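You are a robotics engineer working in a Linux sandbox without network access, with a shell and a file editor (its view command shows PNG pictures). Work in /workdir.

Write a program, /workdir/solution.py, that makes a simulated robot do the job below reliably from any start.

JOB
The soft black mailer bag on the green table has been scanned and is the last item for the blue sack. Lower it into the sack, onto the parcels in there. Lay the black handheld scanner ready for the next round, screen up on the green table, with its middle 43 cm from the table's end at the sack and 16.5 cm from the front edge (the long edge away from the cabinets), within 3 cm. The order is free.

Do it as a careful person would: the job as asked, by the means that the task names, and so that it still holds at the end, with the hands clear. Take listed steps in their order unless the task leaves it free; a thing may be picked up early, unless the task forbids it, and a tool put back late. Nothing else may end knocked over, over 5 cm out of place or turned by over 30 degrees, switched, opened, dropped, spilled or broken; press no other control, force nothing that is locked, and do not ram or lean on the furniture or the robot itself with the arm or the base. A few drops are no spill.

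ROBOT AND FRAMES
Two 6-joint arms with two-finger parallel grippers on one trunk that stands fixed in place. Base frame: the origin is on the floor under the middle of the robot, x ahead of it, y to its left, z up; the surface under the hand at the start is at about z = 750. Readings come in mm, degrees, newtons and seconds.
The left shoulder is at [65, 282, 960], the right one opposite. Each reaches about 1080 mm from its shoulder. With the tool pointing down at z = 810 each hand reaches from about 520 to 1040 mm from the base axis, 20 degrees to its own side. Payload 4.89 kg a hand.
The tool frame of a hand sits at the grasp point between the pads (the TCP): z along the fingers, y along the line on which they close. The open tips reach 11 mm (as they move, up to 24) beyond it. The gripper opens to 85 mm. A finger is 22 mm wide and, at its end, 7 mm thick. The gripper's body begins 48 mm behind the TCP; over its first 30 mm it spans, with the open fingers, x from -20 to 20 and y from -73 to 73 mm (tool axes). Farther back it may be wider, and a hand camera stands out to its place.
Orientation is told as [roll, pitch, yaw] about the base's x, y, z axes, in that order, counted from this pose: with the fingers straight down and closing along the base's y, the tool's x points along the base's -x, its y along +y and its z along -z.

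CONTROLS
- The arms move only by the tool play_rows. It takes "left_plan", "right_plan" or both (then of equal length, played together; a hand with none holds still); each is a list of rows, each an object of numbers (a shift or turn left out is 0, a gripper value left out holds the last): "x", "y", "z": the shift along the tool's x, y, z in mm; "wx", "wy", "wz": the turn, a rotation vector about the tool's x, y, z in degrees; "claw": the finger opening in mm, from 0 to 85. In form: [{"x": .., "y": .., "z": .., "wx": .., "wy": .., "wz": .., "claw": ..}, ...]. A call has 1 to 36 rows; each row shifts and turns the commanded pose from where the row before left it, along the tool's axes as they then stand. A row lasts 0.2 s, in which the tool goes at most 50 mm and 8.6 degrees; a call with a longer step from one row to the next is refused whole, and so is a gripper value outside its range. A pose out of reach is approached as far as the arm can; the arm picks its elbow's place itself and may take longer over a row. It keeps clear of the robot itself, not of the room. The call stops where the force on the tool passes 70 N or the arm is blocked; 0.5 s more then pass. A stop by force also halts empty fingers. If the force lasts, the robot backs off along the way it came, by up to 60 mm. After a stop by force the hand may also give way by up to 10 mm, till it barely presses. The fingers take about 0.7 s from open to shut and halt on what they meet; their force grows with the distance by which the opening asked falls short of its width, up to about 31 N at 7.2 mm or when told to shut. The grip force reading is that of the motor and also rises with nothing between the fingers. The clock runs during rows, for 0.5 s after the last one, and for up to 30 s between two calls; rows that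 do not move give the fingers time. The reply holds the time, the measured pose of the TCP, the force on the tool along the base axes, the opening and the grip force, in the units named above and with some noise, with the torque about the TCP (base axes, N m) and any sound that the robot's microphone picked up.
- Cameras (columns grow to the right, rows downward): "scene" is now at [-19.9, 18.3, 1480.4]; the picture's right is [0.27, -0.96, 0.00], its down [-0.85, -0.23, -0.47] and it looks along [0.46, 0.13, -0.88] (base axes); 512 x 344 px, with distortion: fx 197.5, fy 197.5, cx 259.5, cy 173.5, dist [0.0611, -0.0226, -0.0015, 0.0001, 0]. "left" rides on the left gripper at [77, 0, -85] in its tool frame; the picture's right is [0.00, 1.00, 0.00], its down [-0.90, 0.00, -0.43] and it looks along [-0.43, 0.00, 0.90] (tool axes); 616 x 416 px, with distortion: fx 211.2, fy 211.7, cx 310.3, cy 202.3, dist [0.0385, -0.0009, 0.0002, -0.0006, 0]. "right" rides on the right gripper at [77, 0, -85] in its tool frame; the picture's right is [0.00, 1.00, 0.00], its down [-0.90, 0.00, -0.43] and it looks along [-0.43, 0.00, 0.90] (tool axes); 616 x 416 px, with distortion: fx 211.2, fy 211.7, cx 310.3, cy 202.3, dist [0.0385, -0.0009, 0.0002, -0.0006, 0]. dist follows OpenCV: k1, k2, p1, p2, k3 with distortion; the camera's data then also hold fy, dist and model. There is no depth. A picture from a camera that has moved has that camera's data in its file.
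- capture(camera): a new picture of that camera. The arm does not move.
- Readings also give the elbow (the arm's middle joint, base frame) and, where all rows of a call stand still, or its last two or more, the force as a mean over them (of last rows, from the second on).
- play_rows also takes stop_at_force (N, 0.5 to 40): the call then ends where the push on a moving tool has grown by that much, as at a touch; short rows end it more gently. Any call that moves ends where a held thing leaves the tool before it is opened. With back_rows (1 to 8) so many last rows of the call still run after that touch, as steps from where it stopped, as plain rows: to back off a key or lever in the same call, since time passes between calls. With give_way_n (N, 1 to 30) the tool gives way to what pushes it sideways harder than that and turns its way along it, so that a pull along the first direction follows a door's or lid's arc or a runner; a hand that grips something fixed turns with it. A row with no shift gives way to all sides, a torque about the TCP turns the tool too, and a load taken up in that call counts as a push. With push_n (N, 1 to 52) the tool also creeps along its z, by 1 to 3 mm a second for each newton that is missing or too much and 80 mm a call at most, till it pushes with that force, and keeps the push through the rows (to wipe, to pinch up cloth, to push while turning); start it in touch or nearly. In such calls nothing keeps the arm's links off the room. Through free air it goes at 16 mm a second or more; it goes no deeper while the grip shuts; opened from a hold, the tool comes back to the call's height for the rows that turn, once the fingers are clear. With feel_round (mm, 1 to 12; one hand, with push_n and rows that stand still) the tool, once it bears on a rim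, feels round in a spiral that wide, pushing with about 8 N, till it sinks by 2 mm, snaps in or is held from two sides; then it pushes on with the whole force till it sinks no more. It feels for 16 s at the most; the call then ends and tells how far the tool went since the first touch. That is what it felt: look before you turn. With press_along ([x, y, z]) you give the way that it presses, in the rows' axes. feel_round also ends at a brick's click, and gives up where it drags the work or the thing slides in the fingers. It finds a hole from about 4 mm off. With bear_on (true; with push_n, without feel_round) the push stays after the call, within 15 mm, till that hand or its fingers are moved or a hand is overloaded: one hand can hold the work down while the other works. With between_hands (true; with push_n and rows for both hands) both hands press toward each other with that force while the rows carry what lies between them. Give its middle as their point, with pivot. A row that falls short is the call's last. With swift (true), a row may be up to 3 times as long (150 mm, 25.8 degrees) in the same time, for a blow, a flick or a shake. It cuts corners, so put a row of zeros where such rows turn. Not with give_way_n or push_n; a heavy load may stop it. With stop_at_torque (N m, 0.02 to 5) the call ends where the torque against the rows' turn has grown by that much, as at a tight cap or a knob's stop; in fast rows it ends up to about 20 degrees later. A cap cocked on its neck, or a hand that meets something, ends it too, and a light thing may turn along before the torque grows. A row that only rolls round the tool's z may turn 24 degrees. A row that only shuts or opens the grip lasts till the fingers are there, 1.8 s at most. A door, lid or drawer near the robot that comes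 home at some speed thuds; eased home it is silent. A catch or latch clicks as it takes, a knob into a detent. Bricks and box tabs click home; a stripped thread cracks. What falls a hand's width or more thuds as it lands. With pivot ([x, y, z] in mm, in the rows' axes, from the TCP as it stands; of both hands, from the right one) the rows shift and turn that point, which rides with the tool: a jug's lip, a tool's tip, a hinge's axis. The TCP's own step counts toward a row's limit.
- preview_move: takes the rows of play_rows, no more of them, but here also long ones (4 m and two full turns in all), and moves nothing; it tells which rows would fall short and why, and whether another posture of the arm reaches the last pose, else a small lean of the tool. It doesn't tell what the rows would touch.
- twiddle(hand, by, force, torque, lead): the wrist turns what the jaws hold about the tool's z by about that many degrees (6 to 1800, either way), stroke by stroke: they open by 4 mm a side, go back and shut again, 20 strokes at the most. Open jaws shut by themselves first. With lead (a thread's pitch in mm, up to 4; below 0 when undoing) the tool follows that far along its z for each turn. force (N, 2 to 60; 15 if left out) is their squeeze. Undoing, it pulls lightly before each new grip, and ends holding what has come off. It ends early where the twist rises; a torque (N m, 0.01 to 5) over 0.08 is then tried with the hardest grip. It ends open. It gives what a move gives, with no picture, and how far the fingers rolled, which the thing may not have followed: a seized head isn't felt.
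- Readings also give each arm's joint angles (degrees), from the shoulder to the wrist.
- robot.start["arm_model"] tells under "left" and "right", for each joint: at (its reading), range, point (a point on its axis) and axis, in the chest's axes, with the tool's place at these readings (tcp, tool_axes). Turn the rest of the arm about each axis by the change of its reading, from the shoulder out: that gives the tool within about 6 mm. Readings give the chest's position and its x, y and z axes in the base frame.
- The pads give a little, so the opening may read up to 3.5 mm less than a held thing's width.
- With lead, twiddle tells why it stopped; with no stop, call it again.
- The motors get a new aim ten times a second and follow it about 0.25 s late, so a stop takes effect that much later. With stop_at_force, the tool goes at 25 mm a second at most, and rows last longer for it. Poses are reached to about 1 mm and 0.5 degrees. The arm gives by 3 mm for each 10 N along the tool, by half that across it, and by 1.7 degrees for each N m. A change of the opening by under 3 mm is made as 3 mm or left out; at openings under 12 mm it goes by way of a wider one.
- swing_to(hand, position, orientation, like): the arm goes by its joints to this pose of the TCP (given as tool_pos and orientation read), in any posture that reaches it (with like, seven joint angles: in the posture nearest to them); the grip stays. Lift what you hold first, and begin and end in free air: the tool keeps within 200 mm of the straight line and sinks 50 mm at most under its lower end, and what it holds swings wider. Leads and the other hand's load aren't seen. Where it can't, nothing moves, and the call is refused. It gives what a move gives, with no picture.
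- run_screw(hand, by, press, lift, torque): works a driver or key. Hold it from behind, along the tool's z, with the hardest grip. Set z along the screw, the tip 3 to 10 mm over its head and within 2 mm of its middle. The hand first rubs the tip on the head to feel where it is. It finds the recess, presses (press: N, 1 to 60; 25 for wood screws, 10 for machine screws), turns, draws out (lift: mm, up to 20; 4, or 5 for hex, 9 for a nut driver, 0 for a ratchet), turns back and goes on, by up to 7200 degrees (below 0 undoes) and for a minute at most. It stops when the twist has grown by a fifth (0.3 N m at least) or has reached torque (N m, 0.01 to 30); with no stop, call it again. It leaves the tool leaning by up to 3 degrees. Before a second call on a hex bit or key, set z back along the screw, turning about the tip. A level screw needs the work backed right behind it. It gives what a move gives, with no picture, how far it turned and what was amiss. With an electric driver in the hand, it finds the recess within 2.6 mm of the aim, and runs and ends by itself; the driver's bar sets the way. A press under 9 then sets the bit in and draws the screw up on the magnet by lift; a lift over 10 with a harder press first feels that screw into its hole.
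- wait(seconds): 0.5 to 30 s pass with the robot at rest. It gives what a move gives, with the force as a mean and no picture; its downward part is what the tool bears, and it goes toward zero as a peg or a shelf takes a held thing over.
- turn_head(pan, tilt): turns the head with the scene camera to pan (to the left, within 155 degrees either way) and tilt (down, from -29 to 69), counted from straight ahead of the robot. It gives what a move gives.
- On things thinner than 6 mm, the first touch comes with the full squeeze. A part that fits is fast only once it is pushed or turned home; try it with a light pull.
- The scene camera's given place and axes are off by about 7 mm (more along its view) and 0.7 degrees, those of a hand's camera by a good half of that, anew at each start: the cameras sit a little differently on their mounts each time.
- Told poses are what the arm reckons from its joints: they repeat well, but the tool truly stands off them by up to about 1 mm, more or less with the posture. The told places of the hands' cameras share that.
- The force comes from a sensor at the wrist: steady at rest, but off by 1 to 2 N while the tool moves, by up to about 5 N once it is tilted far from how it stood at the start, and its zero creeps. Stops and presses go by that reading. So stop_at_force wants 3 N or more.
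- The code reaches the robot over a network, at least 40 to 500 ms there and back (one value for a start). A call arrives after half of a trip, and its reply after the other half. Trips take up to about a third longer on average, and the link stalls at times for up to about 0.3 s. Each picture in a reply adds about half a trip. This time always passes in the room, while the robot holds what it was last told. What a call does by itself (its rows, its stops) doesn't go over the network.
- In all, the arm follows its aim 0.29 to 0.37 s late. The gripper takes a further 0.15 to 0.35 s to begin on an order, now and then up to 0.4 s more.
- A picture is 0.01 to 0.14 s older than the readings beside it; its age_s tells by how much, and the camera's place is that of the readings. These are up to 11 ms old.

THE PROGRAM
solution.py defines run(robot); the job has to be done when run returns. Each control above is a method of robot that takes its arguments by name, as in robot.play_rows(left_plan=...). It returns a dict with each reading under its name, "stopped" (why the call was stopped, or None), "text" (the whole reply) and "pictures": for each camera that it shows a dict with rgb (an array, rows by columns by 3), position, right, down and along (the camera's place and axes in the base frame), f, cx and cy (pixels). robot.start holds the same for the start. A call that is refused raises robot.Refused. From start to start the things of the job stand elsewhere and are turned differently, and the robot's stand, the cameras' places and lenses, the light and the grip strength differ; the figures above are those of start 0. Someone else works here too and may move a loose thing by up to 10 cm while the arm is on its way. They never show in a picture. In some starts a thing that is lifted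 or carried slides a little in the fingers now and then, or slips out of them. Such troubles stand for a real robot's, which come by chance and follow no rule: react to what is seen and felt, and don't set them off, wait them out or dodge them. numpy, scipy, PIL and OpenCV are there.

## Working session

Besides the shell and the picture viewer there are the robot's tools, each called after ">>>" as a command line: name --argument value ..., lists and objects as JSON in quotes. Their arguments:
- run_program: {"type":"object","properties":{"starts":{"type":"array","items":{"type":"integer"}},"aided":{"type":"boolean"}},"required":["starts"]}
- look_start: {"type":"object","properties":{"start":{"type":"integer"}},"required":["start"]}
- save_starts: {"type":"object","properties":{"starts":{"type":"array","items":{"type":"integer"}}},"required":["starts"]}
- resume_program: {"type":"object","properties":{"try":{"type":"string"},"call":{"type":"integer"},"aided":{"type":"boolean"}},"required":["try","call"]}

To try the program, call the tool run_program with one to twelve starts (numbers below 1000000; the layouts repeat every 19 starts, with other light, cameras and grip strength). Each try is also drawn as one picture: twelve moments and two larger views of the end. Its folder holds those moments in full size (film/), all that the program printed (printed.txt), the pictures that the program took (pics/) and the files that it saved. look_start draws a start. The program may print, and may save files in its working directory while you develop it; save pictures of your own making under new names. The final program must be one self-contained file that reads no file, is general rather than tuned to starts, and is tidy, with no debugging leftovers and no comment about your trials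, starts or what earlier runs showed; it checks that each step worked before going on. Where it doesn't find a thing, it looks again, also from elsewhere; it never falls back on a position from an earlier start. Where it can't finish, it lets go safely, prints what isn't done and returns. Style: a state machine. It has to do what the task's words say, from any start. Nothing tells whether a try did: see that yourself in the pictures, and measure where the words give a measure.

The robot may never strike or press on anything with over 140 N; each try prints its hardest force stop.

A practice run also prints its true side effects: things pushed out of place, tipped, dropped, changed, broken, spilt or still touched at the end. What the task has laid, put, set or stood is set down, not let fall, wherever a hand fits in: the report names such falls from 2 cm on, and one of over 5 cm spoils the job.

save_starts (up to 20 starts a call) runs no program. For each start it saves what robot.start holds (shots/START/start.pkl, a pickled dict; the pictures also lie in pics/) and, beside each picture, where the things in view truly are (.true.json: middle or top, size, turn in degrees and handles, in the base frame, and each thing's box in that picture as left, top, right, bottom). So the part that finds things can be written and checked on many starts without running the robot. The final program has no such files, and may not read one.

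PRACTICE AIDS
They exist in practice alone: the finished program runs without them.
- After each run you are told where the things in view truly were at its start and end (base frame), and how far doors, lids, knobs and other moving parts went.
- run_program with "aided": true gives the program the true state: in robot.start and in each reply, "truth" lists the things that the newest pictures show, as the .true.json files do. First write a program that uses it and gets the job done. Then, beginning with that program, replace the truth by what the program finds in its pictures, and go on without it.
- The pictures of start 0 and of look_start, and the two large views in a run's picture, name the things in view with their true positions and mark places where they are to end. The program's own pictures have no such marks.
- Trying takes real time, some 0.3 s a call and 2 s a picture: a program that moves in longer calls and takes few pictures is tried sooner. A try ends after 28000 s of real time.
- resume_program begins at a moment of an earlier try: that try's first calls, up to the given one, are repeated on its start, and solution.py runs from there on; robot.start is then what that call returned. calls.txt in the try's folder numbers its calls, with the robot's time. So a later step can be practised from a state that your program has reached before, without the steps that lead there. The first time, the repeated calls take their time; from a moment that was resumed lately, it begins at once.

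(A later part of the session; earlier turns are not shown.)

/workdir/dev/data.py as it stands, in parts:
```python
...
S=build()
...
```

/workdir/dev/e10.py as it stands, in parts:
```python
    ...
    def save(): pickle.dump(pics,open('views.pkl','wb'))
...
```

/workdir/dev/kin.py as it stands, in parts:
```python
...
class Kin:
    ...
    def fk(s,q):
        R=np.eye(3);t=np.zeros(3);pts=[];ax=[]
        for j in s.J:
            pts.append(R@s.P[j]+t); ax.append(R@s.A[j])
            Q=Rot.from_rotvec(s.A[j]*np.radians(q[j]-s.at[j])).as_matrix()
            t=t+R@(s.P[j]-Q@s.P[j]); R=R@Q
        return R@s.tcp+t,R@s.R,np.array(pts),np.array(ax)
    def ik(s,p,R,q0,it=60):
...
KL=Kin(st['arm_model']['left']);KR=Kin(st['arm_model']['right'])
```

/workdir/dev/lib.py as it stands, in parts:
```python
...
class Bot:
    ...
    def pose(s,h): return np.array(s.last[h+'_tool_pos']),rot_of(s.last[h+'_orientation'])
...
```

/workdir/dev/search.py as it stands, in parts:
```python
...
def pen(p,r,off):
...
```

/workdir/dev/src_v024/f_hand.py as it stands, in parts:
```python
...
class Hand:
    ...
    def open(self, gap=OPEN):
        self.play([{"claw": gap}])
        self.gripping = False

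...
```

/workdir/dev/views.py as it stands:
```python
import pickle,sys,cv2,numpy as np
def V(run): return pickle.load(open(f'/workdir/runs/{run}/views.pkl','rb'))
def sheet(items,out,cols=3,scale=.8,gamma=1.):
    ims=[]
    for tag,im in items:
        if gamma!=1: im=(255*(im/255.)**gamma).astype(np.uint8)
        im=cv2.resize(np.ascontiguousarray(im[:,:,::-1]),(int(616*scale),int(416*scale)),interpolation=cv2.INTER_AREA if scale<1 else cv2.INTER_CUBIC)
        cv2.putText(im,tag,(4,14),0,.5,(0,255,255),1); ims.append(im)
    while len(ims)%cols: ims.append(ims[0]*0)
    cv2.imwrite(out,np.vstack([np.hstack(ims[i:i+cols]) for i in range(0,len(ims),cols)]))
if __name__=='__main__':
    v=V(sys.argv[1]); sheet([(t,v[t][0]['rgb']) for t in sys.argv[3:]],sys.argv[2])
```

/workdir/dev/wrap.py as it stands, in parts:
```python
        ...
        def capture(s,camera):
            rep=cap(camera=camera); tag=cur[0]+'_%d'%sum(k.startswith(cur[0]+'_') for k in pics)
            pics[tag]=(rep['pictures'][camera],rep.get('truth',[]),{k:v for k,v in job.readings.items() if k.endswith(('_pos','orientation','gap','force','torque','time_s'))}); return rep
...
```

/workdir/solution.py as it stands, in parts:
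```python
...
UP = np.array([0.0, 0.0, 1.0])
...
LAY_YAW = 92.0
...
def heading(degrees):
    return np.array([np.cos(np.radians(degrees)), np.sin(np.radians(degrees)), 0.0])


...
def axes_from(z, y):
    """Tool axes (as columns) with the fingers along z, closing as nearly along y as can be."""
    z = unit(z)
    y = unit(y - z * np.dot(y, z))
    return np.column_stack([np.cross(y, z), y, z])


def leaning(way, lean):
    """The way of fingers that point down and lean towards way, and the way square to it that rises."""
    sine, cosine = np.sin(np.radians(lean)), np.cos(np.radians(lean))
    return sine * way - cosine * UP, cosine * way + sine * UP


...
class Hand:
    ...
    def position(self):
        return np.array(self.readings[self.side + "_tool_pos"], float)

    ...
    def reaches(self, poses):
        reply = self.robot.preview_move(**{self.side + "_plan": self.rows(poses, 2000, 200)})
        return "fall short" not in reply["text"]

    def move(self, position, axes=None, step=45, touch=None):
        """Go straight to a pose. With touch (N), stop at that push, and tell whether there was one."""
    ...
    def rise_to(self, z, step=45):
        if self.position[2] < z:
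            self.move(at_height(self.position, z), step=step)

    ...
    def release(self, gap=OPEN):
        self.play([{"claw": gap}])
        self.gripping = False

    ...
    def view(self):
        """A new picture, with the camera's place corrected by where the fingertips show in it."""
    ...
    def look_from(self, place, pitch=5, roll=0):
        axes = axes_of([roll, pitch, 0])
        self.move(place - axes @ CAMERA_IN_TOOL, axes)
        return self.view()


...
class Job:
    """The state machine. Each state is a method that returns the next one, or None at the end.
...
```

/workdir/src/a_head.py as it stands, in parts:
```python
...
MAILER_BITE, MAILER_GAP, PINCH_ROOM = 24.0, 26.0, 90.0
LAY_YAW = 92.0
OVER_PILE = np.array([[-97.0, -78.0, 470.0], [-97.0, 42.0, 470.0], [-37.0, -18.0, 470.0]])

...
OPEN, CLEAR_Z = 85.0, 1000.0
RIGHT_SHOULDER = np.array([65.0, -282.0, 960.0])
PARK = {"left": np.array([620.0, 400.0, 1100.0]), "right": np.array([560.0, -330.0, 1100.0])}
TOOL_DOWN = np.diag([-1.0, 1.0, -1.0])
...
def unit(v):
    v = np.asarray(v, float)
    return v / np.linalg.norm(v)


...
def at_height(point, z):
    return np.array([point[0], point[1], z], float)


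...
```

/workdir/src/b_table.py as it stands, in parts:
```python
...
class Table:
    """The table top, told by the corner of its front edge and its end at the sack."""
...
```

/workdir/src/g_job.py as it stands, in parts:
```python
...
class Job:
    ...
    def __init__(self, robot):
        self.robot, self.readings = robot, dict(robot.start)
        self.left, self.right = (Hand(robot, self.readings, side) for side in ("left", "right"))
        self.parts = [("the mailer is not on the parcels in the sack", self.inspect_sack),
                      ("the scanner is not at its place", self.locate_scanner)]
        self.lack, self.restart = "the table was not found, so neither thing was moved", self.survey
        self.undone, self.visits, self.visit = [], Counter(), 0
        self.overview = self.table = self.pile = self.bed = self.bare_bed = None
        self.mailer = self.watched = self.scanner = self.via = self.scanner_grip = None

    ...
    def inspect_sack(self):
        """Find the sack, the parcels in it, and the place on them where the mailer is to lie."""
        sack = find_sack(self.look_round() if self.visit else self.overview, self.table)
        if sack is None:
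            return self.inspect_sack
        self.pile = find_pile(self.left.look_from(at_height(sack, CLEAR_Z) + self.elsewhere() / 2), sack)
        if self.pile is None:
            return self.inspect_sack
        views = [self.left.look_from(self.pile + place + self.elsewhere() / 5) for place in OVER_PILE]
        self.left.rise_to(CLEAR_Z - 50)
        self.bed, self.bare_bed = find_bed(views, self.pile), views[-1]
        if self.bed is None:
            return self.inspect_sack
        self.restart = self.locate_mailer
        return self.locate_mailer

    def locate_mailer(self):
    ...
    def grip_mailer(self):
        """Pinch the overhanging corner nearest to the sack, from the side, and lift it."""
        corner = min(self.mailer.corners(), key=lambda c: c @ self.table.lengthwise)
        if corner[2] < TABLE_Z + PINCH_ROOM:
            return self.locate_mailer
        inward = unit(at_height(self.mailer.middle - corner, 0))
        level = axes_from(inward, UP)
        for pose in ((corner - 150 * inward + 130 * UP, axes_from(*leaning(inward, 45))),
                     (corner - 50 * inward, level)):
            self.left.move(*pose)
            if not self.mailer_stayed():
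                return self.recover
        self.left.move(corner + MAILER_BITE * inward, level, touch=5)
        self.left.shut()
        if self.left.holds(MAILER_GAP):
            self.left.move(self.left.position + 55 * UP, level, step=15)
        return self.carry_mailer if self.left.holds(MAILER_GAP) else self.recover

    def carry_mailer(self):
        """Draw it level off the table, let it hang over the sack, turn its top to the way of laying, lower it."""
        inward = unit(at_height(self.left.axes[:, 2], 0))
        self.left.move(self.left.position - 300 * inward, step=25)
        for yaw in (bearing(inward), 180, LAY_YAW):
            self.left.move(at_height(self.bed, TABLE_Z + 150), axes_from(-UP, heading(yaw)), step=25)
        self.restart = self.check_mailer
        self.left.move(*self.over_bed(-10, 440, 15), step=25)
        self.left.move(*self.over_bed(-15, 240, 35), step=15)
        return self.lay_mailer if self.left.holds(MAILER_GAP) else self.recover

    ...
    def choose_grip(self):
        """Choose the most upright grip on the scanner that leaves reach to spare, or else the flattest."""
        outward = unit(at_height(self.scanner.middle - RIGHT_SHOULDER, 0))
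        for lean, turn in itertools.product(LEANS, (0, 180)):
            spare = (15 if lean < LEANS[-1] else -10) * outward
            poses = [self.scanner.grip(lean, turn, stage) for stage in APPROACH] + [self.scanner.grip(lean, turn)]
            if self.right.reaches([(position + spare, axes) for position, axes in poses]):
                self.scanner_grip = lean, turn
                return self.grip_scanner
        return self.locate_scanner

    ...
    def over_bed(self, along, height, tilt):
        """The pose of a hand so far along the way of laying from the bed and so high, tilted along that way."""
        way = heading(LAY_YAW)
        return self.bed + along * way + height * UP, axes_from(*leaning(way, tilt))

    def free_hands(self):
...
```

View /workdir/dev/tmp.png

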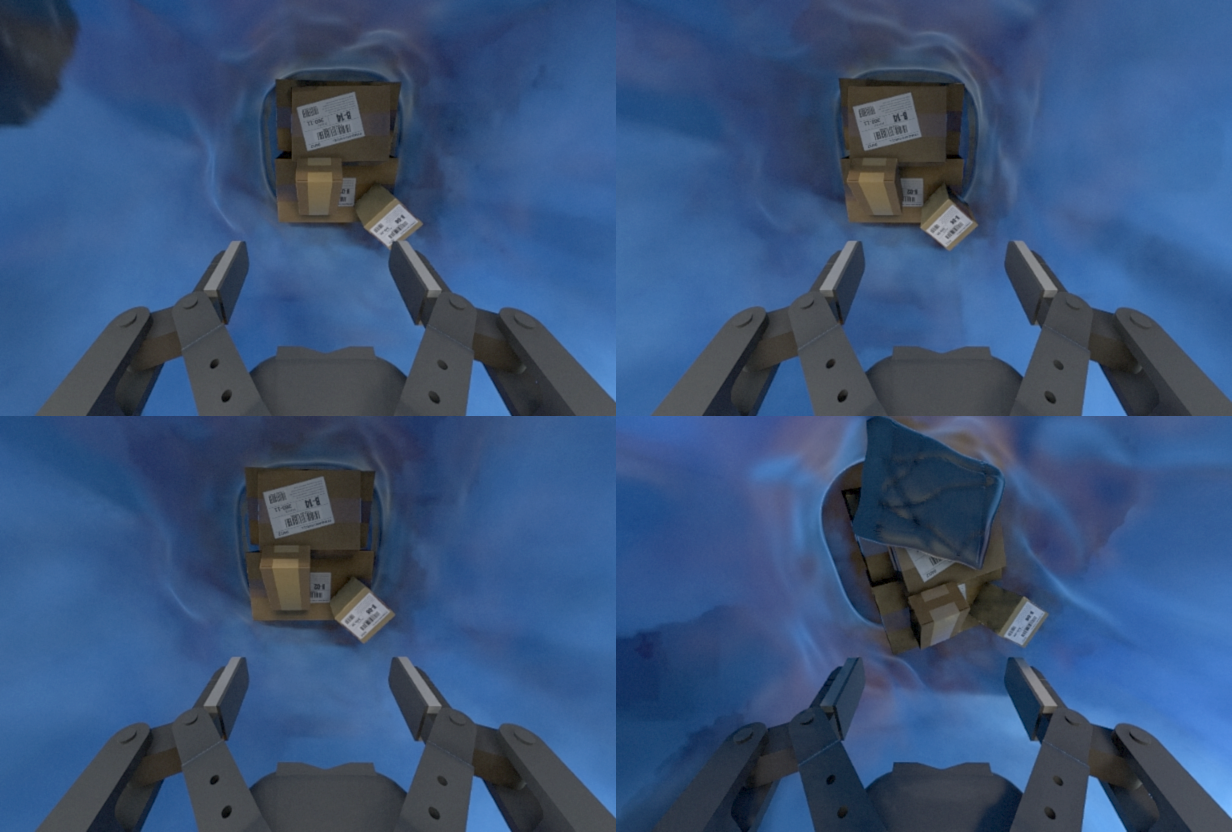

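```bash
cd /workdir && ls runs/033_start999992/film; python3 - <<'E'
import glob
from PIL import Image
fs=sorted(glob.glob('runs/033_start999992/film/*'))
print([Image.open(f).size for f in fs][:2])
sel=fs[5:11]
im=Image.new('RGB',(3*420,2*420))
for k,f in enumerate(sel):
    a=Image.open(f).convert('RGB'); w,h=a.size
    im.paste(a.crop((int(w*.2),int(h*.15),int(w*.2+h*.65),int(h*.8))).resize((420,420),Image.LANCZOS),(k%3*420,k//3*420))
im.save('dev/tmp.png'); print(sel)
E
```

```text
00_0s.png
01_13s.png
02_18s.png
03_33s.png
04_45s.png
05_57s.png
06_62s.png
07_75s.png
08_87s.png
09_99s.png
10_106s.png
11_116s.png
[(640, 400), (640, 400)]
['runs/033_start999992/film/05_57s.png', 'runs/033_start999992/film/06_62s.png', 'runs/033_start999992/film/07_75s.png', 'runs/033_start999992/film/08_87s.png', 'runs/033_start999992/film/09_99s.png', 'runs/033_start999992/film/10_106s.png']
```

View /workdir/dev/tmp.png

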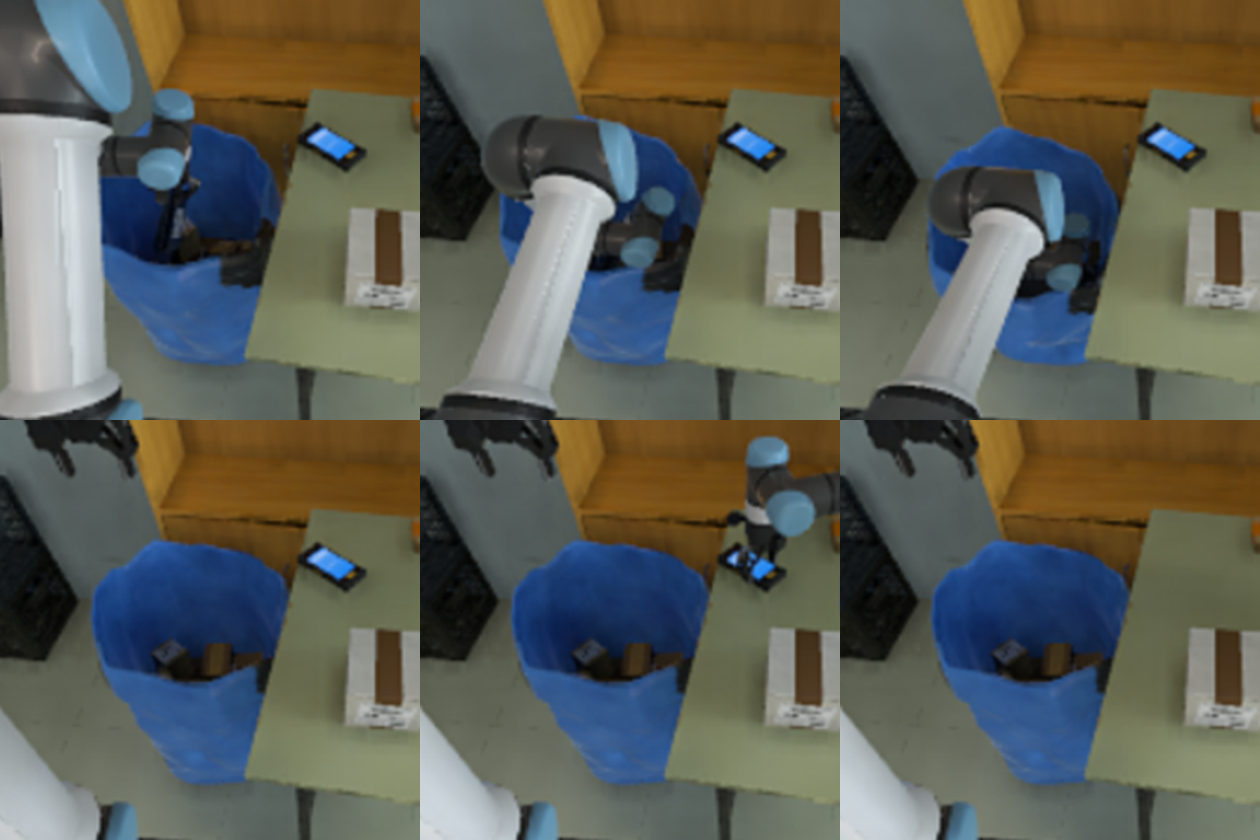

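```bash
cd /workdir && cp solution.py dev/solution_033.py && cat > dev/e20.py <<'E'


def run(robot):
    job=Job(robot); L=job.left; r=job.readings
    def say(tag):
        T={t['name']:t for t in robot.capture(camera='left')['truth']}
        g=lambda n,k='centre': (np.array(T[n][k]).astype(int).tolist() if n in T else None)
        print(tag,L.position.round(),np.round(r['left_orientation']),'F',r['left_contact_force'],'T',r['left_torque'],'q',np.round(r['left_joint angles']).astype(int),'elb',np.round(r['left_elbow']),'m',g('black mailer bag'),'s',g('blue sack'),'w',g('wide bagged parcel'),g('wide bagged parcel','yaw'))
    say('now')
    p=L.position
    way=heading(LAY_YAW)
    goal=p+65*way+175*UP
    for k in range(1,6):
        L.move(p+(goal-p)*k/5,axes_from(*leaning(way,5-k)),step=25); say(k)
E
cat src/*.py dev/e20.py > solution.py
```

```text
(no output)
```

>>> resume_program --try "033_start999992" --call 46 --aided true

```text
start 999992: the program ran to its end; ended at 83 s after 11 calls; force stops 0; side effects: sack was pushed out of place; picture: runs/034_start999992/film.png
truly, at the start (base frame, mm): black mailer bag middle [469.0, -71.0, 874.0]; blue sack middle [765.0, 426.0, 321.0]; handheld scanner middle [816.0, 38.0, 760.0], turned -37.0 degrees; green table top [627.0, -549.0, 750.0], turned -94.0 degrees; tall parcel middle [841.0, -472.0, 843.0], turned -45.0 degrees; held parcel middle [470.0, -80.0, 804.0], turned -90.0 degrees; long parcel middle [661.0, -583.0, 787.0], turned -52.0 degrees; orange-taped parcel middle [951.0, -261.0, 765.0], turned -87.0 degrees; front scan key middle [781.0, -10.0, 770.0], slid to -0.0 (shut 0.0, open 1.0); patterned parcel middle [926.0, -564.0, 856.0], turned -72.0 degrees
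truly, at the end (base frame, mm): black mailer bag middle [625.0, 448.0, 291.0]; blue sack middle [755.0, 456.0, 366.0]; handheld scanner middle [816.0, 38.0, 760.0], turned -37.0 degrees; green table top [627.0, -549.0, 750.0], turned -94.0 degrees; small oblong parcel middle [804.0, 398.0, 286.0], turned -8.0 degrees; wide bagged parcel middle [676.0, 454.0, 242.0], turned -91.0 degrees; held parcel middle [470.0, -80.0, 804.0], turned -90.0 degrees; small upright parcel middle [855.0, 552.0, 257.0], turned -45.0 degrees; left cabinet left door middle [1034.0, 331.0, 383.0], turned to 4.6 degrees (shut 0.0, open 100.0); long bagged carton middle [638.0, 433.0, 115.0], turned -93.0 degrees
truly, parts that move: front scan key slides from 0 (shut) to 1 (open) mm: -0 at the start, -0 to -0 on the way, -0 at the end; left scan key slides from 0 (shut) to 1 (open) mm: -0 at the start, -0 to -0 on the way, -0 at the end; left cabinet left door turns from 0 (shut) to 100 (open) degrees: 4.6 at the start, 4.6 to 4.6 on the way, 4.6 at the end
now [698. 312. 380.] [5. 0. 2.] F [0.2, 0.7, -0.2] T [-0.09, 0.01, 0.01] q [  0  85   0  78 162  95   2] elb [483. 416. 996.] m [682, 421, 260] s [760, 428, 315] w [698, 425, 209] -90
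1 [698. 324. 416.] [ 4. -0.  2.] F [0.4, -0.5, -0.4] T [0.08, 0.03, 0.01] q [ -2  80   0  83 163  94   0] elb [ 479.  427. 1032.] m [682, 421, 260] s [763, 429, 319] w [698, 425, 209] -90
2 [697. 338. 449.] [3. 0. 2.] F [0.4, -0.3, 0.5] T [0.04, 0.06, 0.0] q [ -3  76   0  87 162  93  -2] elb [ 472.  438. 1064.] m [680, 422, 260] s [768, 438, 326] w [699, 427, 210] -90
3 [697. 351. 485.] [ 2. -0.  2.] F [0.5, -0.3, -0.6] T [0.04, 0.08, 0.0] q [ -5  71   0  90 162  92  -3] elb [ 461.  449. 1098.] m [665, 430, 261] s [773, 449, 337] w [697, 436, 214] -92
4 [696. 364. 520.] [1. 0. 2.] F [0.4, -0.6, 0.0] T [0.09, 0.03, -0.01] q [ -7  66   0  93 160  91  -5] elb [ 448.  458. 1130.] m [650, 459, 274] s [774, 459, 352] w [696, 464, 228] -94
5 [697. 377. 555.] [-0.  0.  2.] F [0.4, 0.1, -0.8] T [-0.01, 0.06, 0.0] q [ -8  62   0  96 158  90  -6] elb [ 432.  467. 1160.] m [625, 449, 291] s [755, 456, 366] w [676, 455, 242] -91
```

```bash
cd /workdir && cat dev/t_clear.py | head -50; cat > dev/e21.py <<'E'


def run(robot):
    from PIL import Image
    job=Job(robot); L=job.left; R=job.right; r=job.readings
    ims=[]
    def shot():
        ims.append(R.view().rgb.astype(np.uint8))
    R.look_from(np.array([930.,170,980]),pitch=-5,roll=35); shot()
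    p=L.position; way=heading(LAY_YAW); goal=p+65*way+175*UP
    for k in (1,2,3):
        L.move(p+(goal-p)*k/4,axes_from(*leaning(way,5-k)),step=25); shot()
    Image.fromarray(np.vstack([np.hstack(ims[:2]),np.hstack(ims[2:])])).save('side.png')
E
cat src/*.py dev/e21.py > solution.py
```

```text
import sys; sys.path.insert(0,'dev')
from data import *
from kin import *
import search
def clear(q,o):
    p,R,pts,ax=KL.fk(q); e=pts[2]-131*ax[1]*np.sign(ax[1][1])
    T=S.Table(o+[338,205,750],-4); d=e-T.corner
    v=np.array([min(d@T.inward,0),min(d@T.lengthwise,0),max(d[2],0)])
    w=max(search.pen(c,r,o) for c,r,n in search.spheres(q))
    return np.linalg.norm(v)-86,w
q0=np.array([-2.9,109.5,0,40.5,162.1,113.8,-1.1])
print(clear(q0,np.array([50,50,0.])))
for name,seq in dict(old=[(-15,190,35),(-45,150,40),(-80,90,38),(-98,38,22),(-115,43,20)],new=[(-15,190,35),(-45,150,33),(-80,90,24),(-98,44,10),(-115,49,8)]).items():
  for sl,up in ((0,0),(.1,5),(.2,5)):
    S.Bed.__init__.__globals__.update(MOST_LAY_SLOPE=sl,LAY_UPHILL=up/max(sl,.01))
    out=f'{name} {sl}'
    for o in ([50,50,0.],[50,-50,0.],[-50,50,0.]):
        o=np.array(o); B=S.Bed(o+[738,470,240],np.array([.36,0,0])); q=q0; out+=' |'
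        for a in seq:
            q,e=KL.ik(*B.hand_pose(*a),q); c,w=clear(q,o); out+=f' {q[1]:.0f}/{c:.0f}/{w:.0f}'
    print(out)
```

>>> resume_program --try "033_start999992" --call 46 --aided true

```text
start 999992: the program crashed; ended at 81 s after 1 calls; force stops 0; side effects: sack is still touched; picture: runs/035_start999992/film.png
truly, at the start (base frame, mm): black mailer bag middle [469.0, -71.0, 874.0]; blue sack middle [765.0, 426.0, 321.0]; handheld scanner middle [816.0, 38.0, 760.0], turned -37.0 degrees; green table top [627.0, -549.0, 750.0], turned -94.0 degrees; tall parcel middle [841.0, -472.0, 843.0], turned -45.0 degrees; held parcel middle [470.0, -80.0, 804.0], turned -90.0 degrees; long parcel middle [661.0, -583.0, 787.0], turned -52.0 degrees; orange-taped parcel middle [951.0, -261.0, 765.0], turned -87.0 degrees; front scan key middle [781.0, -10.0, 770.0], slid to -0.0 (shut 0.0, open 1.0); patterned parcel middle [926.0, -564.0, 856.0], turned -72.0 degrees
truly, at the end (base frame, mm): black mailer bag middle [682.0, 421.0, 260.0]; blue sack middle [760.0, 428.0, 315.0]; handheld scanner middle [816.0, 38.0, 760.0], turned -37.0 degrees; green table top [627.0, -549.0, 750.0], turned -94.0 degrees; small oblong parcel middle [830.0, 373.0, 254.0], turned 0.0 degrees; wide bagged parcel middle [698.0, 425.0, 209.0], turned -90.0 degrees; right scan key middle [853.0, 25.0, 760.0], slid to -0.0 (shut 0.0, open 1.0); left scan key middle [793.0, 70.0, 760.0], slid to -0.0 (shut 0.0, open 1.0); front scan key middle [781.0, -10.0, 770.0], slid to -0.0 (shut 0.0, open 1.0); small upright parcel middle [882.0, 532.0, 253.0], turned -42.0 degrees; long bagged carton middle [675.0, 425.0, 76.0], turned -92.0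 degrees; left cabinet left door middle [1034.0, 331.0, 383.0], turned to 4.6 degrees (shut 0.0, open 100.0); big bagged carton middle [850.0, 425.0, 95.0], turned -90.0 degrees; orange-taped parcel middle [951.0, -261.0, 765.0], turned -87.0 degrees
truly, parts that move: front scan key slides from 0 (shut) to 1 (open) mm: -0 at the start, -0 to -0 on the way, -0 at the end; left cabinet left door turns from 0 (shut) to 100 (open) degrees: 4.6 at the start, 4.6 to 4.6 on the way, 4.6 at the end; right scan key slides from 0 (shut) to 1 (open) mm: -0 at the start, -0 to -0 on the way, -0 at the end; left scan key slides from 0 (shut) to 1 (open) mm: -0 at the start, -0 to -0 on the way, -0 at the end
Traceback (most recent call last):
  File "solution.py", line 882, in run
    R.look_from(np.array([930.,170,980]),pitch=-5,roll=35); shot()
    ~~~~~~~~~~~^^^^^^^^^^^^^^^^^^^^^^^^^^^^^^^^^^^^^^^^^^^
  File "solution.py", line 617, in look_from
    self.move(place - axes @ CAMERA_IN_TOOL, axes)
    ~~~~~~~~~^^^^^^^^^^^^^^^^^^^^^^^^^^^^^^^^^^^^^
  File "solution.py", line 571, in move
    raise Halted(f"the {self.side} hand fell short")
<run_path>.Halted: the right hand fell short
```

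```bash
cd /workdir && cat dev/kin.py | head -40; sed -n 1,45p dev/search.py; sed -i 's/R.look_from(np.array(\[930.,170,980\]),pitch=-5,roll=35)/R.look_from(np.array([760.,20,980]),pitch=-5,roll=40)/' dev/e21.py; cat src/*.py dev/e21.py > solution.py
```

```text
import numpy as np,pickle
from scipy.spatial.transform import Rotation as Rot
class Kin:
    def __init__(s,m,chest=(0,0,960)):
        s.m=m; s.at=np.array(m['at']); s.P=np.array(m['point'])+chest; s.A=np.array(m['axis']); s.tcp=np.array(m['tcp'])+chest; s.R=np.array(m['tool_axes']).T
        s.J=[0,1,3,4,5,6]; s.rng=np.array(m['range'])
    def fk(s,q):
        R=np.eye(3);t=np.zeros(3);pts=[];ax=[]
        for j in s.J:
            pts.append(R@s.P[j]+t); ax.append(R@s.A[j])
            Q=Rot.from_rotvec(s.A[j]*np.radians(q[j]-s.at[j])).as_matrix()
            t=t+R@(s.P[j]-Q@s.P[j]); R=R@Q
        return R@s.tcp+t,R@s.R,np.array(pts),np.array(ax)
    def ik(s,p,R,q0,it=60):
        q=np.array(q0,float)
        for i in range(it):
            pp,RR,pts,ax=s.fk(q)
            e=np.r_[p-pp,200*Rot.from_matrix(R@RR.T).as_rotvec()]
            if np.linalg.norm(e)<.05: break
            J=np.r_[np.cross(ax,pp-pts).T,200*ax.T]
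            dq=J.T@np.linalg.solve(J@J.T+25*np.eye(6),e)
            dq*=min(1,.3/np.abs(dq).max())
            q[s.J]+=np.degrees(dq); q=np.clip(q,s.rng[:,0],s.rng[:,1])
        return q,np.linalg.norm(e)
st=pickle.load(open('/workdir/shots/0/start.pkl','rb'))
KL=Kin(st['arm_model']['left']);KR=Kin(st['arm_model']['right'])
import sys; sys.path.insert(0,'dev')
from kin import *; from lib import frame
import cv2
np.set_printoptions(precision=0,suppress=True,linewidth=200)
rim=np.array([(615,300),(600,400),(610,500),(640,660),(750,700),(880,725),(980,690),(1075,590),(1055,450),(1010,320),(900,240),(740,240),(645,265)],np.float32)
low=np.array([(640,330),(625,400),(625,500),(650,650),(750,660),(880,670),(960,650),(1010,590),(1000,450),(980,340),(900,295),(740,290),(660,295)],np.float32)
def pen(p,r,off):
    p=p-off
    t=np.clip((p[2]-200)/440,0,1); poly=(low*(1-t)+rim*t).astype(np.float32)
    d=cv2.pointPolygonTest(poly,(float(p[0]),float(p[1])),True)
    if p[2]>640:
        h=p[2]-640
        if h>r: return -99
        r=np.sqrt(r*r-h*h)
    return r-d
def spheres(q):
    p,R,pts,ax=KL.fk(q); z=R[:,2]; S=[]
    wc=p-242*z
    for t in np.linspace(80,262,6): S.append((p-t*z,40,'hand'))
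    S.append((p+R@[77,0,-85],20,'cam'))
    for t in np.linspace(-.2,1,4): S.append((pts[4]+(wc-pts[4])*t,40,'w2'))
    for t in np.linspace(-.2,1,4): S.append((pts[3]+(pts[4]-pts[3])*t,42,'w1'))
    for t in np.linspace(0,.8,10): S.append((pts[3]+(pts[2]-pts[3])*t,40,'fore'))
    return S
def ev(p,R,off,q0):
    q,e=KL.ik(p+off,R,q0)
    S=spheres(q); w={}
    for c,r,n in S: w[n]=max(w.get(n,-99),pen(c,r,off))
    tb=min(np.hypot(max(0,c[1]-off[1]-(171+(820-c[0]+off[0])*.07)),max(0,690-c[2],c[2]-750))-r for c,r,n in S)
    return q,e,w,tb
if __name__=='__main__':
  for yaw in(60,90,110,128):
    u=np.array([np.cos(np.radians(yaw)),np.sin(np.radians(yaw)),0])
    tcp=np.array([745,480,345.])-u*88
    for phi in(30,45):
      for lam in(0,15,30):
        s,c=np.sin(np.radians(phi)),np.cos(np.radians(phi))
        R=frame(u*s+[0,0,-c],u*c+[0,0,s])
        R=R@Rot.from_euler('y',np.sign(R[0,0])*lam,degrees=True).as_matrix()
        out=f'{yaw} {phi} {lam} {tcp}'
        for off in([-50,50,0],[50,-50,0],[50,50,0]):
            q,e,w,tb=ev(tcp,R,np.array(off),[-10,80,0,70,150,90,0])
            out+=f' | e{e:.0f} elb{q[3]:.0f} '+' '.join(f'{k}{v:.0f}' for k,v in w.items() if k!='cam')+f' tb{tb:.0f}'
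        print(out)
```

>>> resume_program --try "033_start999992" --call 46 --aided true

```text
start 999992: the program ran to its end; ended at 85 s after 9 calls; force stops 0; side effects: none; picture: runs/036_start999992/film.png
truly, at the start (base frame, mm): black mailer bag middle [469.0, -71.0, 874.0]; blue sack middle [765.0, 426.0, 321.0]; handheld scanner middle [816.0, 38.0, 760.0], turned -37.0 degrees; green table top [627.0, -549.0, 750.0], turned -94.0 degrees; tall parcel middle [841.0, -472.0, 843.0], turned -45.0 degrees; held parcel middle [470.0, -80.0, 804.0], turned -90.0 degrees; long parcel middle [661.0, -583.0, 787.0], turned -52.0 degrees; orange-taped parcel middle [951.0, -261.0, 765.0], turned -87.0 degrees; front scan key middle [781.0, -10.0, 770.0], slid to -0.0 (shut 0.0, open 1.0); patterned parcel middle [926.0, -564.0, 856.0], turned -72.0 degrees
truly, at the end (base frame, mm): black mailer bag middle [682.0, 421.0, 260.0]; blue sack middle [765.0, 427.0, 320.0]; handheld scanner middle [816.0, 38.0, 760.0], turned -37.0 degrees; left scan key middle [793.0, 70.0, 760.0], slid to -0.0 (shut 0.0, open 1.0); right scan key middle [853.0, 25.0, 760.0], slid to -0.0 (shut 0.0, open 1.0); front scan key middle [781.0, -10.0, 770.0], slid to -0.0 (shut 0.0, open 1.0); small oblong parcel middle [830.0, 373.0, 254.0], turned 0.0 degrees; wide bagged parcel middle [698.0, 425.0, 209.0], turned -90.0 degrees; small upright parcel middle [882.0, 532.0, 253.0], turned -42.0 degrees; left cabinet left door middle [1034.0, 331.0, 383.0], turned to 4.6 degrees (shut 0.0, open 100.0); orange-taped parcel middle [951.0, -261.0, 765.0], turned -87.0 degrees; held parcel middle [470.0, -80.0, 804.0], turned -90.0 degrees; long bagged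 carton middle [675.0, 425.0, 76.0], turned -92.0 degrees; big bagged carton middle [850.0, 425.0, 95.0], turned -90.0 degrees
truly, parts that move: front scan key slides from 0 (shut) to 1 (open) mm: -0 at the start, -0 to -0 on the way, -0 at the end; left cabinet left door turns from 0 (shut) to 100 (open) degrees: 4.6 at the start, 4.6 to 4.6 on the way, 4.6 at the end; left scan key slides from 0 (shut) to 1 (open) mm: -0 at the start, -0 to -0 on the way, -0 at the end; right scan key slides from 0 (shut) to 1 (open) mm: -0 at the start, -0 to -0 on the way, -0 at the end
```

View /workdir/runs/036_start999992/side.png

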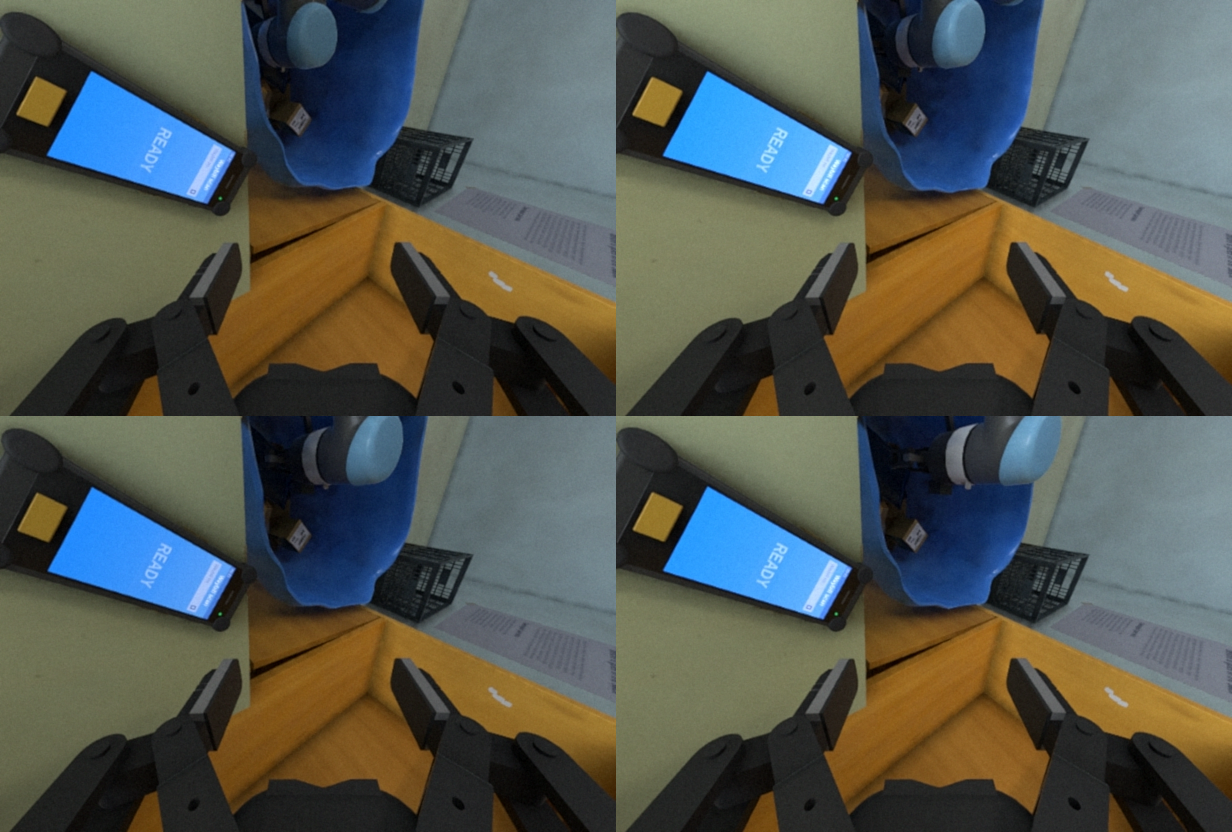

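```bash
cd /workdir && cat > dev/e21.py <<'E'


def run(robot):
    from PIL import Image
    job=Job(robot); L=job.left; R=job.right; r=job.readings
    ims=[]
    def shot():
        a=R.view().rgb[60:330,170:480]; ims.append(cv2.resize((255*(a/255)**.7).astype(np.uint8),None,fx=1.35,fy=1.35,interpolation=cv2.INTER_CUBIC))
        print(L.position.round(),np.round(r['left_orientation']),r['left_joint angles'])
    R.look_from(np.array([540.,150,960]),pitch=20,roll=25); shot()
    bed=np.array([696.,427,232]); job.bed=bed; pose=job.over_bed
    touch=L.position[2]-bed[2]; hand=L
    hand.move(*pose(-45, touch - 40, 33), step=8); 
    hand.move(*pose(-80, touch - 100, 24), step=8); shot()
    hand.release(60)
    hand.move(*pose(-98, touch - 165, 10), step=8, touch=4); shot()
    low = hand.position[2] - bed[2]
    hand.release()
    hand.move(*pose(-115, low + 5, 8), step=8); shot()
    hand.move(*pose(-115, low + 90, 5), step=15); shot()
    hand.move(*pose(-50, touch + 100, 0), step=25); shot()
    Image.fromarray(np.vstack([np.hstack(ims[:3]),np.hstack(ims[3:])])).save('side.png')
E
cat src/*.py dev/e21.py > solution.py
```

```text
(no output)
```

>>> resume_program --try "033_start999992" --call 39 --aided true

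```text
start 999992: the program ran to its end; ended at 84 s after 16 calls; force stops 0; side effects: none; picture: runs/037_start999992/film.png
truly, at the start (base frame, mm): black mailer bag middle [469.0, -71.0, 874.0]; blue sack middle [765.0, 426.0, 321.0]; handheld scanner middle [816.0, 38.0, 760.0], turned -37.0 degrees; green table top [627.0, -549.0, 750.0], turned -94.0 degrees; tall parcel middle [841.0, -472.0, 843.0], turned -45.0 degrees; held parcel middle [470.0, -80.0, 804.0], turned -90.0 degrees; long parcel middle [661.0, -583.0, 787.0], turned -52.0 degrees; orange-taped parcel middle [951.0, -261.0, 765.0], turned -87.0 degrees; front scan key middle [781.0, -10.0, 770.0], slid to -0.0 (shut 0.0, open 1.0); patterned parcel middle [926.0, -564.0, 856.0], turned -72.0 degrees
truly, at the end (base frame, mm): black mailer bag middle [682.0, 426.0, 260.0]; blue sack middle [765.0, 427.0, 320.0]; handheld scanner middle [816.0, 38.0, 760.0], turned -37.0 degrees; left scan key middle [793.0, 70.0, 760.0], slid to -0.0 (shut 0.0, open 1.0); front scan key middle [781.0, -10.0, 770.0], slid to -0.0 (shut 0.0, open 1.0); held parcel middle [470.0, -80.0, 804.0], turned -90.0 degrees; small oblong parcel middle [832.0, 372.0, 253.0], turned 0.0 degrees; wide bagged parcel middle [698.0, 425.0, 209.0], turned -90.0 degrees; left cabinet left door middle [1034.0, 331.0, 383.0], turned to 4.6 degrees (shut 0.0, open 100.0); small upright parcel middle [882.0, 532.0, 253.0], turned -42.0 degrees
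truly, parts that move: front scan key slides from 0 (shut) to 1 (open) mm: -0 at the start, -0 to -0 on the way, -0 at the end; left scan key slides from 0 (shut) to 1 (open) mm: -0 at the start, -0 to -0 on the way, -0 at the end; left cabinet left door turns from 0 (shut) to 100 (open) degrees: 4.6 at the start, 4.6 to 4.6 on the way, 4.6 at the end
[695. 410. 443.] [35. -0.  2.] [1.3, 82.2, 0.0, 79.7, 159.8, 124.9, 4.0]
[698. 348. 342.] [24. -0.  2.] [3.4, 93.0, 0.0, 68.3, 158.8, 114.4, 6.2]
[700. 331. 292.] [11.  0.  2.] [0.2, 97.8, 0.0, 64.3, 161.6, 101.3, 2.4]
[700. 312. 296.] [8. 0. 2.] [0.6, 96.8, 0.0, 65.1, 161.4, 97.9, 2.7]
[700. 312. 382.] [ 5. -0.  2.] [-0.5, 84.9, 0.0, 77.9, 162.9, 95.0, 1.6]
[698. 377. 542.] [0. 0. 2.] [-8.2, 63.7, 0.0, 94.6, 158.1, 90.0, -6.3]
```

View /workdir/runs/037_start999992/side.png

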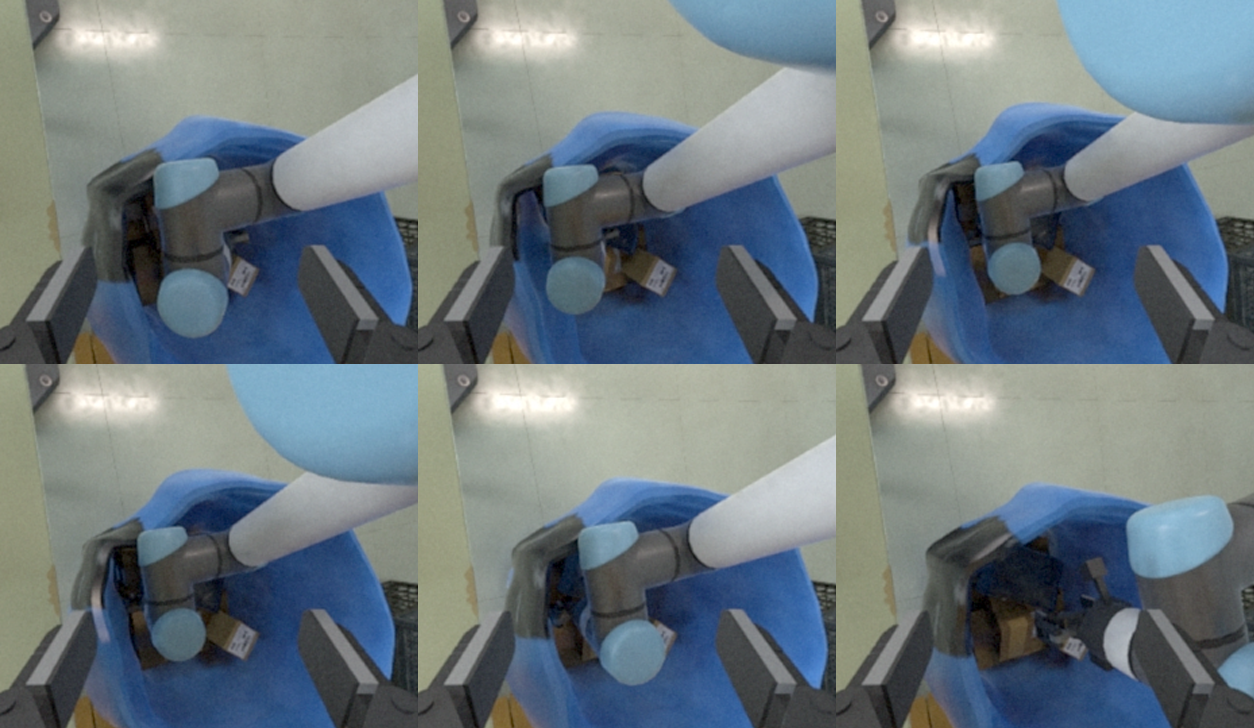

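```bash
cd /workdir && cat > dev/t_skew.py <<'E'
import sys; sys.path.insert(0,'dev')
from data import *
from kin import *
import search
def clear(q,o):
    p,R,pts,ax=KL.fk(q); e=pts[2]-131*ax[1]*np.sign(ax[1][1])
    T=S.Table(o+[338,205,750],-4); d=e-T.corner
    v=np.array([min(d@T.inward,0),min(d@T.lengthwise,0),max(d[2],0)])
    return np.linalg.norm(v)-86
def pens(q,o):
    p,R,pts,ax=KL.fk(q); z=R[:,2]; wc=p-242*z; w={}
    L=[(p-t*z,40,'hand') for t in np.linspace(80,262,6)]
    L+=[(pts[4]+(wc-pts[4])*t,42,'cap') for t in (-.18,0)]
    L+=[(pts[3]+(pts[4]-pts[3])*t,42,'fore') for t in (-.2,0,.3)]+[(pts[3]+(pts[2]-pts[3])*t,42,'fore') for t in np.linspace(0,.8,14)]
    for c,r,n in L: w[n]=max(w.get(n,-99),search.pen(c,r,o))
    return w
def pose(bed,yaw,along,h,tilt,skew):
    way=S.heading(yaw); A=S.axes_from(*S.leaning(way,tilt))
    return bed+along*way+h*S.UP, A@Rot.from_euler('y',skew,degrees=True).as_matrix()
if __name__=='__main__':
  seq=[(-15,200,35),(-45,160,33),(-80,100,24),(-98,52,10),(-115,57,8)]
  for yaw in (92,):
    for skew in (0,8,12,16,20):
      out=f'{yaw} {skew:2d}'
      for o in ([-50,-50,0.],[0,50,0.],[50,-50,0.],[50,50,0.]):
        o=np.array(o); q=np.array([1.3,82,0,80,160,125,4.]); W={}; c=999; q3=999; E=0
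        for a in seq:
            q,e=KL.ik(*pose(o+[731,478,232],yaw,*a,skew),q); c=min(c,clear(q,o)); q3=min(q3,q[3]); E=max(E,e)
            for k,v in pens(q,o).items(): W[k]=max(W.get(k,-99),v)
        out+=f' | e{E:.0f} q3={q3:.0f} tb{c:.0f} '+' '.join(f'{k}{v:.0f}' for k,v in W.items())
      print(out)
E
python3 dev/t_skew.py
```

```text
92  0 | e0 q3=67 tb121 hand-2 cap42 fore45 | e0 q3=58 tb83 hand-2 cap53 fore78 | e0 q3=42 tb81 hand-2 cap42 fore97 | e0 q3=45 tb56 hand-2 cap53 fore104
92  8 | e0 q3=61 tb122 hand-6 cap12 fore21 | e0 q3=52 tb78 hand-6 cap24 fore54 | e0 q3=32 tb71 hand-6 cap12 fore81 | e0 q3=36 tb43 hand-6 cap23 fore86
92 12 | e0 q3=58 tb120 hand-7 cap-3 fore9 | e0 q3=48 tb72 hand-7 cap14 fore43 | e0 q3=25 tb62 hand-7 cap-2 fore79 | e0 q3=30 tb32 hand-7 cap13 fore80
92 16 | e0 q3=54 tb116 hand-9 cap-9 fore-3 | e0 q3=43 tb64 hand-9 cap7 fore33 | e41 q3=14 tb53 hand-9 cap-9 fore57 | e0 q3=21 tb16 hand-9 cap6 fore85
92 20 | e0 q3=50 tb110 hand-11 cap-16 fore-13 | e0 q3=37 tb52 hand-11 cap-1 fore26 | e116 q3=2 tb42 hand-16 cap-23 fore-12 | e64 q3=6 tb10 hand-11 cap-1 fore33
```

```bash
cd /workdir && cat > dev/t_skew2.py <<'E'
import sys; sys.path.insert(0,'dev')
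from t_skew import *
seq=[(-15,200,35),(-45,160,33),(-80,100,24),(-98,52,10),(-115,57,8),(-115,142,5),(-82,220,2)]
for o in ([-50,-50,0.],[0,50,0.],[50,-50,0.],[50,50,0.]):
  for skew in (0,10):
    o=np.array(o); q=np.array([1.3,82,0,80,160,125,4.]); out=f'{o[:2]} {skew:2d}'
    for a in seq:
        q,e=KL.ik(*pose(o+[731,478,232],92,*a,skew),q); w=pens(q,o); P=KL.fk(q)[2][4]-o
        out+=f' | {q[3]:.0f} c{w["cap"]:.0f} f{w["fore"]:.0f} ({P[0]:.0f},{P[1]:.0f},{P[2]:.0f})'
    print(out)
E
python3 dev/t_skew2.py
```

```text
[-50. -50.]  0 | 81 c35 f11 (637,326,634) | 76 c39 f14 (638,307,601) | 70 c42 f27 (638,305,557) | 67 c41 f45 (636,338,523) | 67 c41 f42 (636,331,529) | 80 c35 f21 (636,341,615) | 90 c-99 f-99 (635,379,694)
[-50. -50.] 10 | 74 c-14 f-34 (681,329,651) | 69 c-1 f-29 (683,309,617) | 63 c4 f-10 (682,308,572) | 60 c-4 f15 (680,340,537) | 60 c-3 f11 (680,332,543) | 73 c-10 f-21 (679,343,629) | 83 c-99 f-99 (678,381,707)
[ 0. 50.]  0 | 73 c37 f33 (638,311,624) | 68 c49 f40 (638,292,591) | 62 c53 f55 (638,290,551) | 58 c42 f78 (637,323,520) | 59 c43 f72 (637,316,527) | 72 c36 f42 (637,326,614) | 81 c-99 f-99 (637,365,693)
[ 0. 50.] 10 | 66 c-3 f-12 (680,315,642) | 61 c12 f-3 (681,295,609) | 54 c17 f19 (681,294,566) | 50 c-1 f48 (680,326,534) | 51 c3 f41 (680,318,541) | 64 c-9 f-4 (680,329,628) | 73 c-99 f-99 (680,368,707)
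[ 50. -50.]  0 | 60 c35 f19 (637,326,634) | 54 c39 f35 (637,306,600) | 46 c42 f64 (637,305,557) | 42 c41 f97 (636,338,523) | 43 c41 f90 (636,330,529) | 58 c35 f35 (636,341,615) | 70 c-99 f-99 (634,381,694)
[ 50. -50.] 10 | 50 c-14 f-32 (681,329,651) | 43 c-1 f-9 (682,309,617) | 34 c5 f34 (682,307,572) | 29 c-4 f78 (680,340,537) | 30 c-3 f71 (680,332,543) | 48 c-10 f-9 (679,343,629) | 60 c-99 f-99 (678,382,707)
[50. 50.]  0 | 62 c37 f38 (637,312,624) | 57 c49 f50 (638,292,591) | 50 c53 f75 (638,291,551) | 45 c42 f104 (637,324,521) | 46 c43 f96 (637,317,527) | 61 c36 f48 (637,327,614) | 70 c-99 f-99 (636,367,693)
[50. 50.] 10 | 53 c-4 f-11 (680,316,643) | 47 c11 f9 (681,296,609) | 39 c16 f44 (681,294,567) | 33 c-2 f83 (680,327,535) | 34 c2 f73 (680,319,541) | 51 c-9 f4 (680,330,628) | 61 c-99 f-99 (680,370,707)
```

```bash
cd /workdir && python3 - <<'E'
def sub(f,a,b):
    s=open(f).read(); assert s.count(a)==1,(f,a,s.count(a))
    open(f,'w').write(s.replace(a,b))
f='src/a_head.py'
sub(f,'''LAY_YAW = 92.0
''','''# It is laid along LAY_YAW and comes to lie askew, one corner far to the right, so the hand keeps to the left.
LAY_YAW, LAY_LEFT = 92.0, 8.0
SKEWS = (16, 13, 10, 7, 4, 0)
''')
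sub(f,'''RIGHT_SHOULDER = np.array([65.0, -282.0, 960.0])
''','''SHOULDER = {"left": np.array([65.0, 282.0, 960.0]), "right": np.array([65.0, -282.0, 960.0])}
''')
f='src/g_job.py'
sub(f,'RIGHT_SHOULDER','SHOULDER["right"]')
sub(f,'self.mailer = self.watched = self.scanner','self.mailer = self.watched = self.skew = self.scanner')
sub(f,'''        if self.bed is None:
            return self.inspect_sack
        self.restart = self.locate_mailer
        return self.locate_mailer
''','''        return self.inspect_sack if self.bed is None else self.choose_skew

    def choose_skew(self):
        """Skew the hand against the mailer as far as reach allows: that keeps the wrist off the sack's near rim."""
        spare = 25 * unit(self.bed - SHOULDER["left"])
        for degrees in SKEWS:
            self.skew = Rotation.from_euler("y", degrees, degrees=True).as_matrix()
            position, axes = self.over_bed(-98, 50, 10)
            if self.left.reaches([(position + spare, axes)]):
                break
        self.restart = self.locate_mailer
        return self.locate_mailer
''')
sub(f,'level = axes_from(inward, UP)','level = axes_from(inward, UP) @ self.skew')
sub(f,'axes_from(*leaning(inward, 45))),','axes_from(*leaning(inward, 45)) @ self.skew),')
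sub(f,'inward = unit(at_height(self.left.axes[:, 2], 0))','inward = unit(at_height((self.left.axes @ self.skew.T)[:, 2], 0))')
sub(f,'axes_from(-UP, heading(yaw)), step=25)','axes_from(-UP, heading(yaw)) @ self.skew, step=25)')
sub(f,'''        return self.bed + along * way + height * UP, axes_from(*leaning(way, tilt))
''','''        position = self.bed + along * way + LAY_LEFT * heading(LAY_YAW + 90) + height * UP
        return position, axes_from(*leaning(way, tilt)) @ self.skew
''')
E
cat > dev/e22.py <<'E'


def run(robot):
    from PIL import Image
    job=Job(robot); L=job.left; R=job.right; r=job.readings; job.parts=job.parts[:1]
    ims=[]; lay=job.lay_mailer
    def lay_mailer():
        o=np.round((job.bed-[733,478,0])/50)*50; o[2]=0
        R.look_from(o+[590.,190,960],pitch=20,roll=25); mv=L.move; out=[]
        def move(*a,**k):
            t=mv(*a,**k)
            x=R.view().rgb[60:330,170:480]; ims.append((255*(x/255)**.7).astype(np.uint8))
            out.append('%s%.0f/%.0f'%('T' if t else '',np.linalg.norm(L.position-a[0]),r['left_joint angles'][3])); return t
        L.move=move; nxt=lay(); L.move=mv; R.rise_to(1000)
        print('skew',np.degrees(Rotation.from_matrix(job.skew).magnitude()).round(),'bed',job.bed.round()-o,*out)
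        Image.fromarray(np.hstack([ims[k] for k in (0,2,3,6)])).save('side.png')
        return nxt
    job.lay_mailer=lay_mailer
    job.run()
E
cat src/*.py dev/e22.py > solution.py
```

```text
(no output)
```

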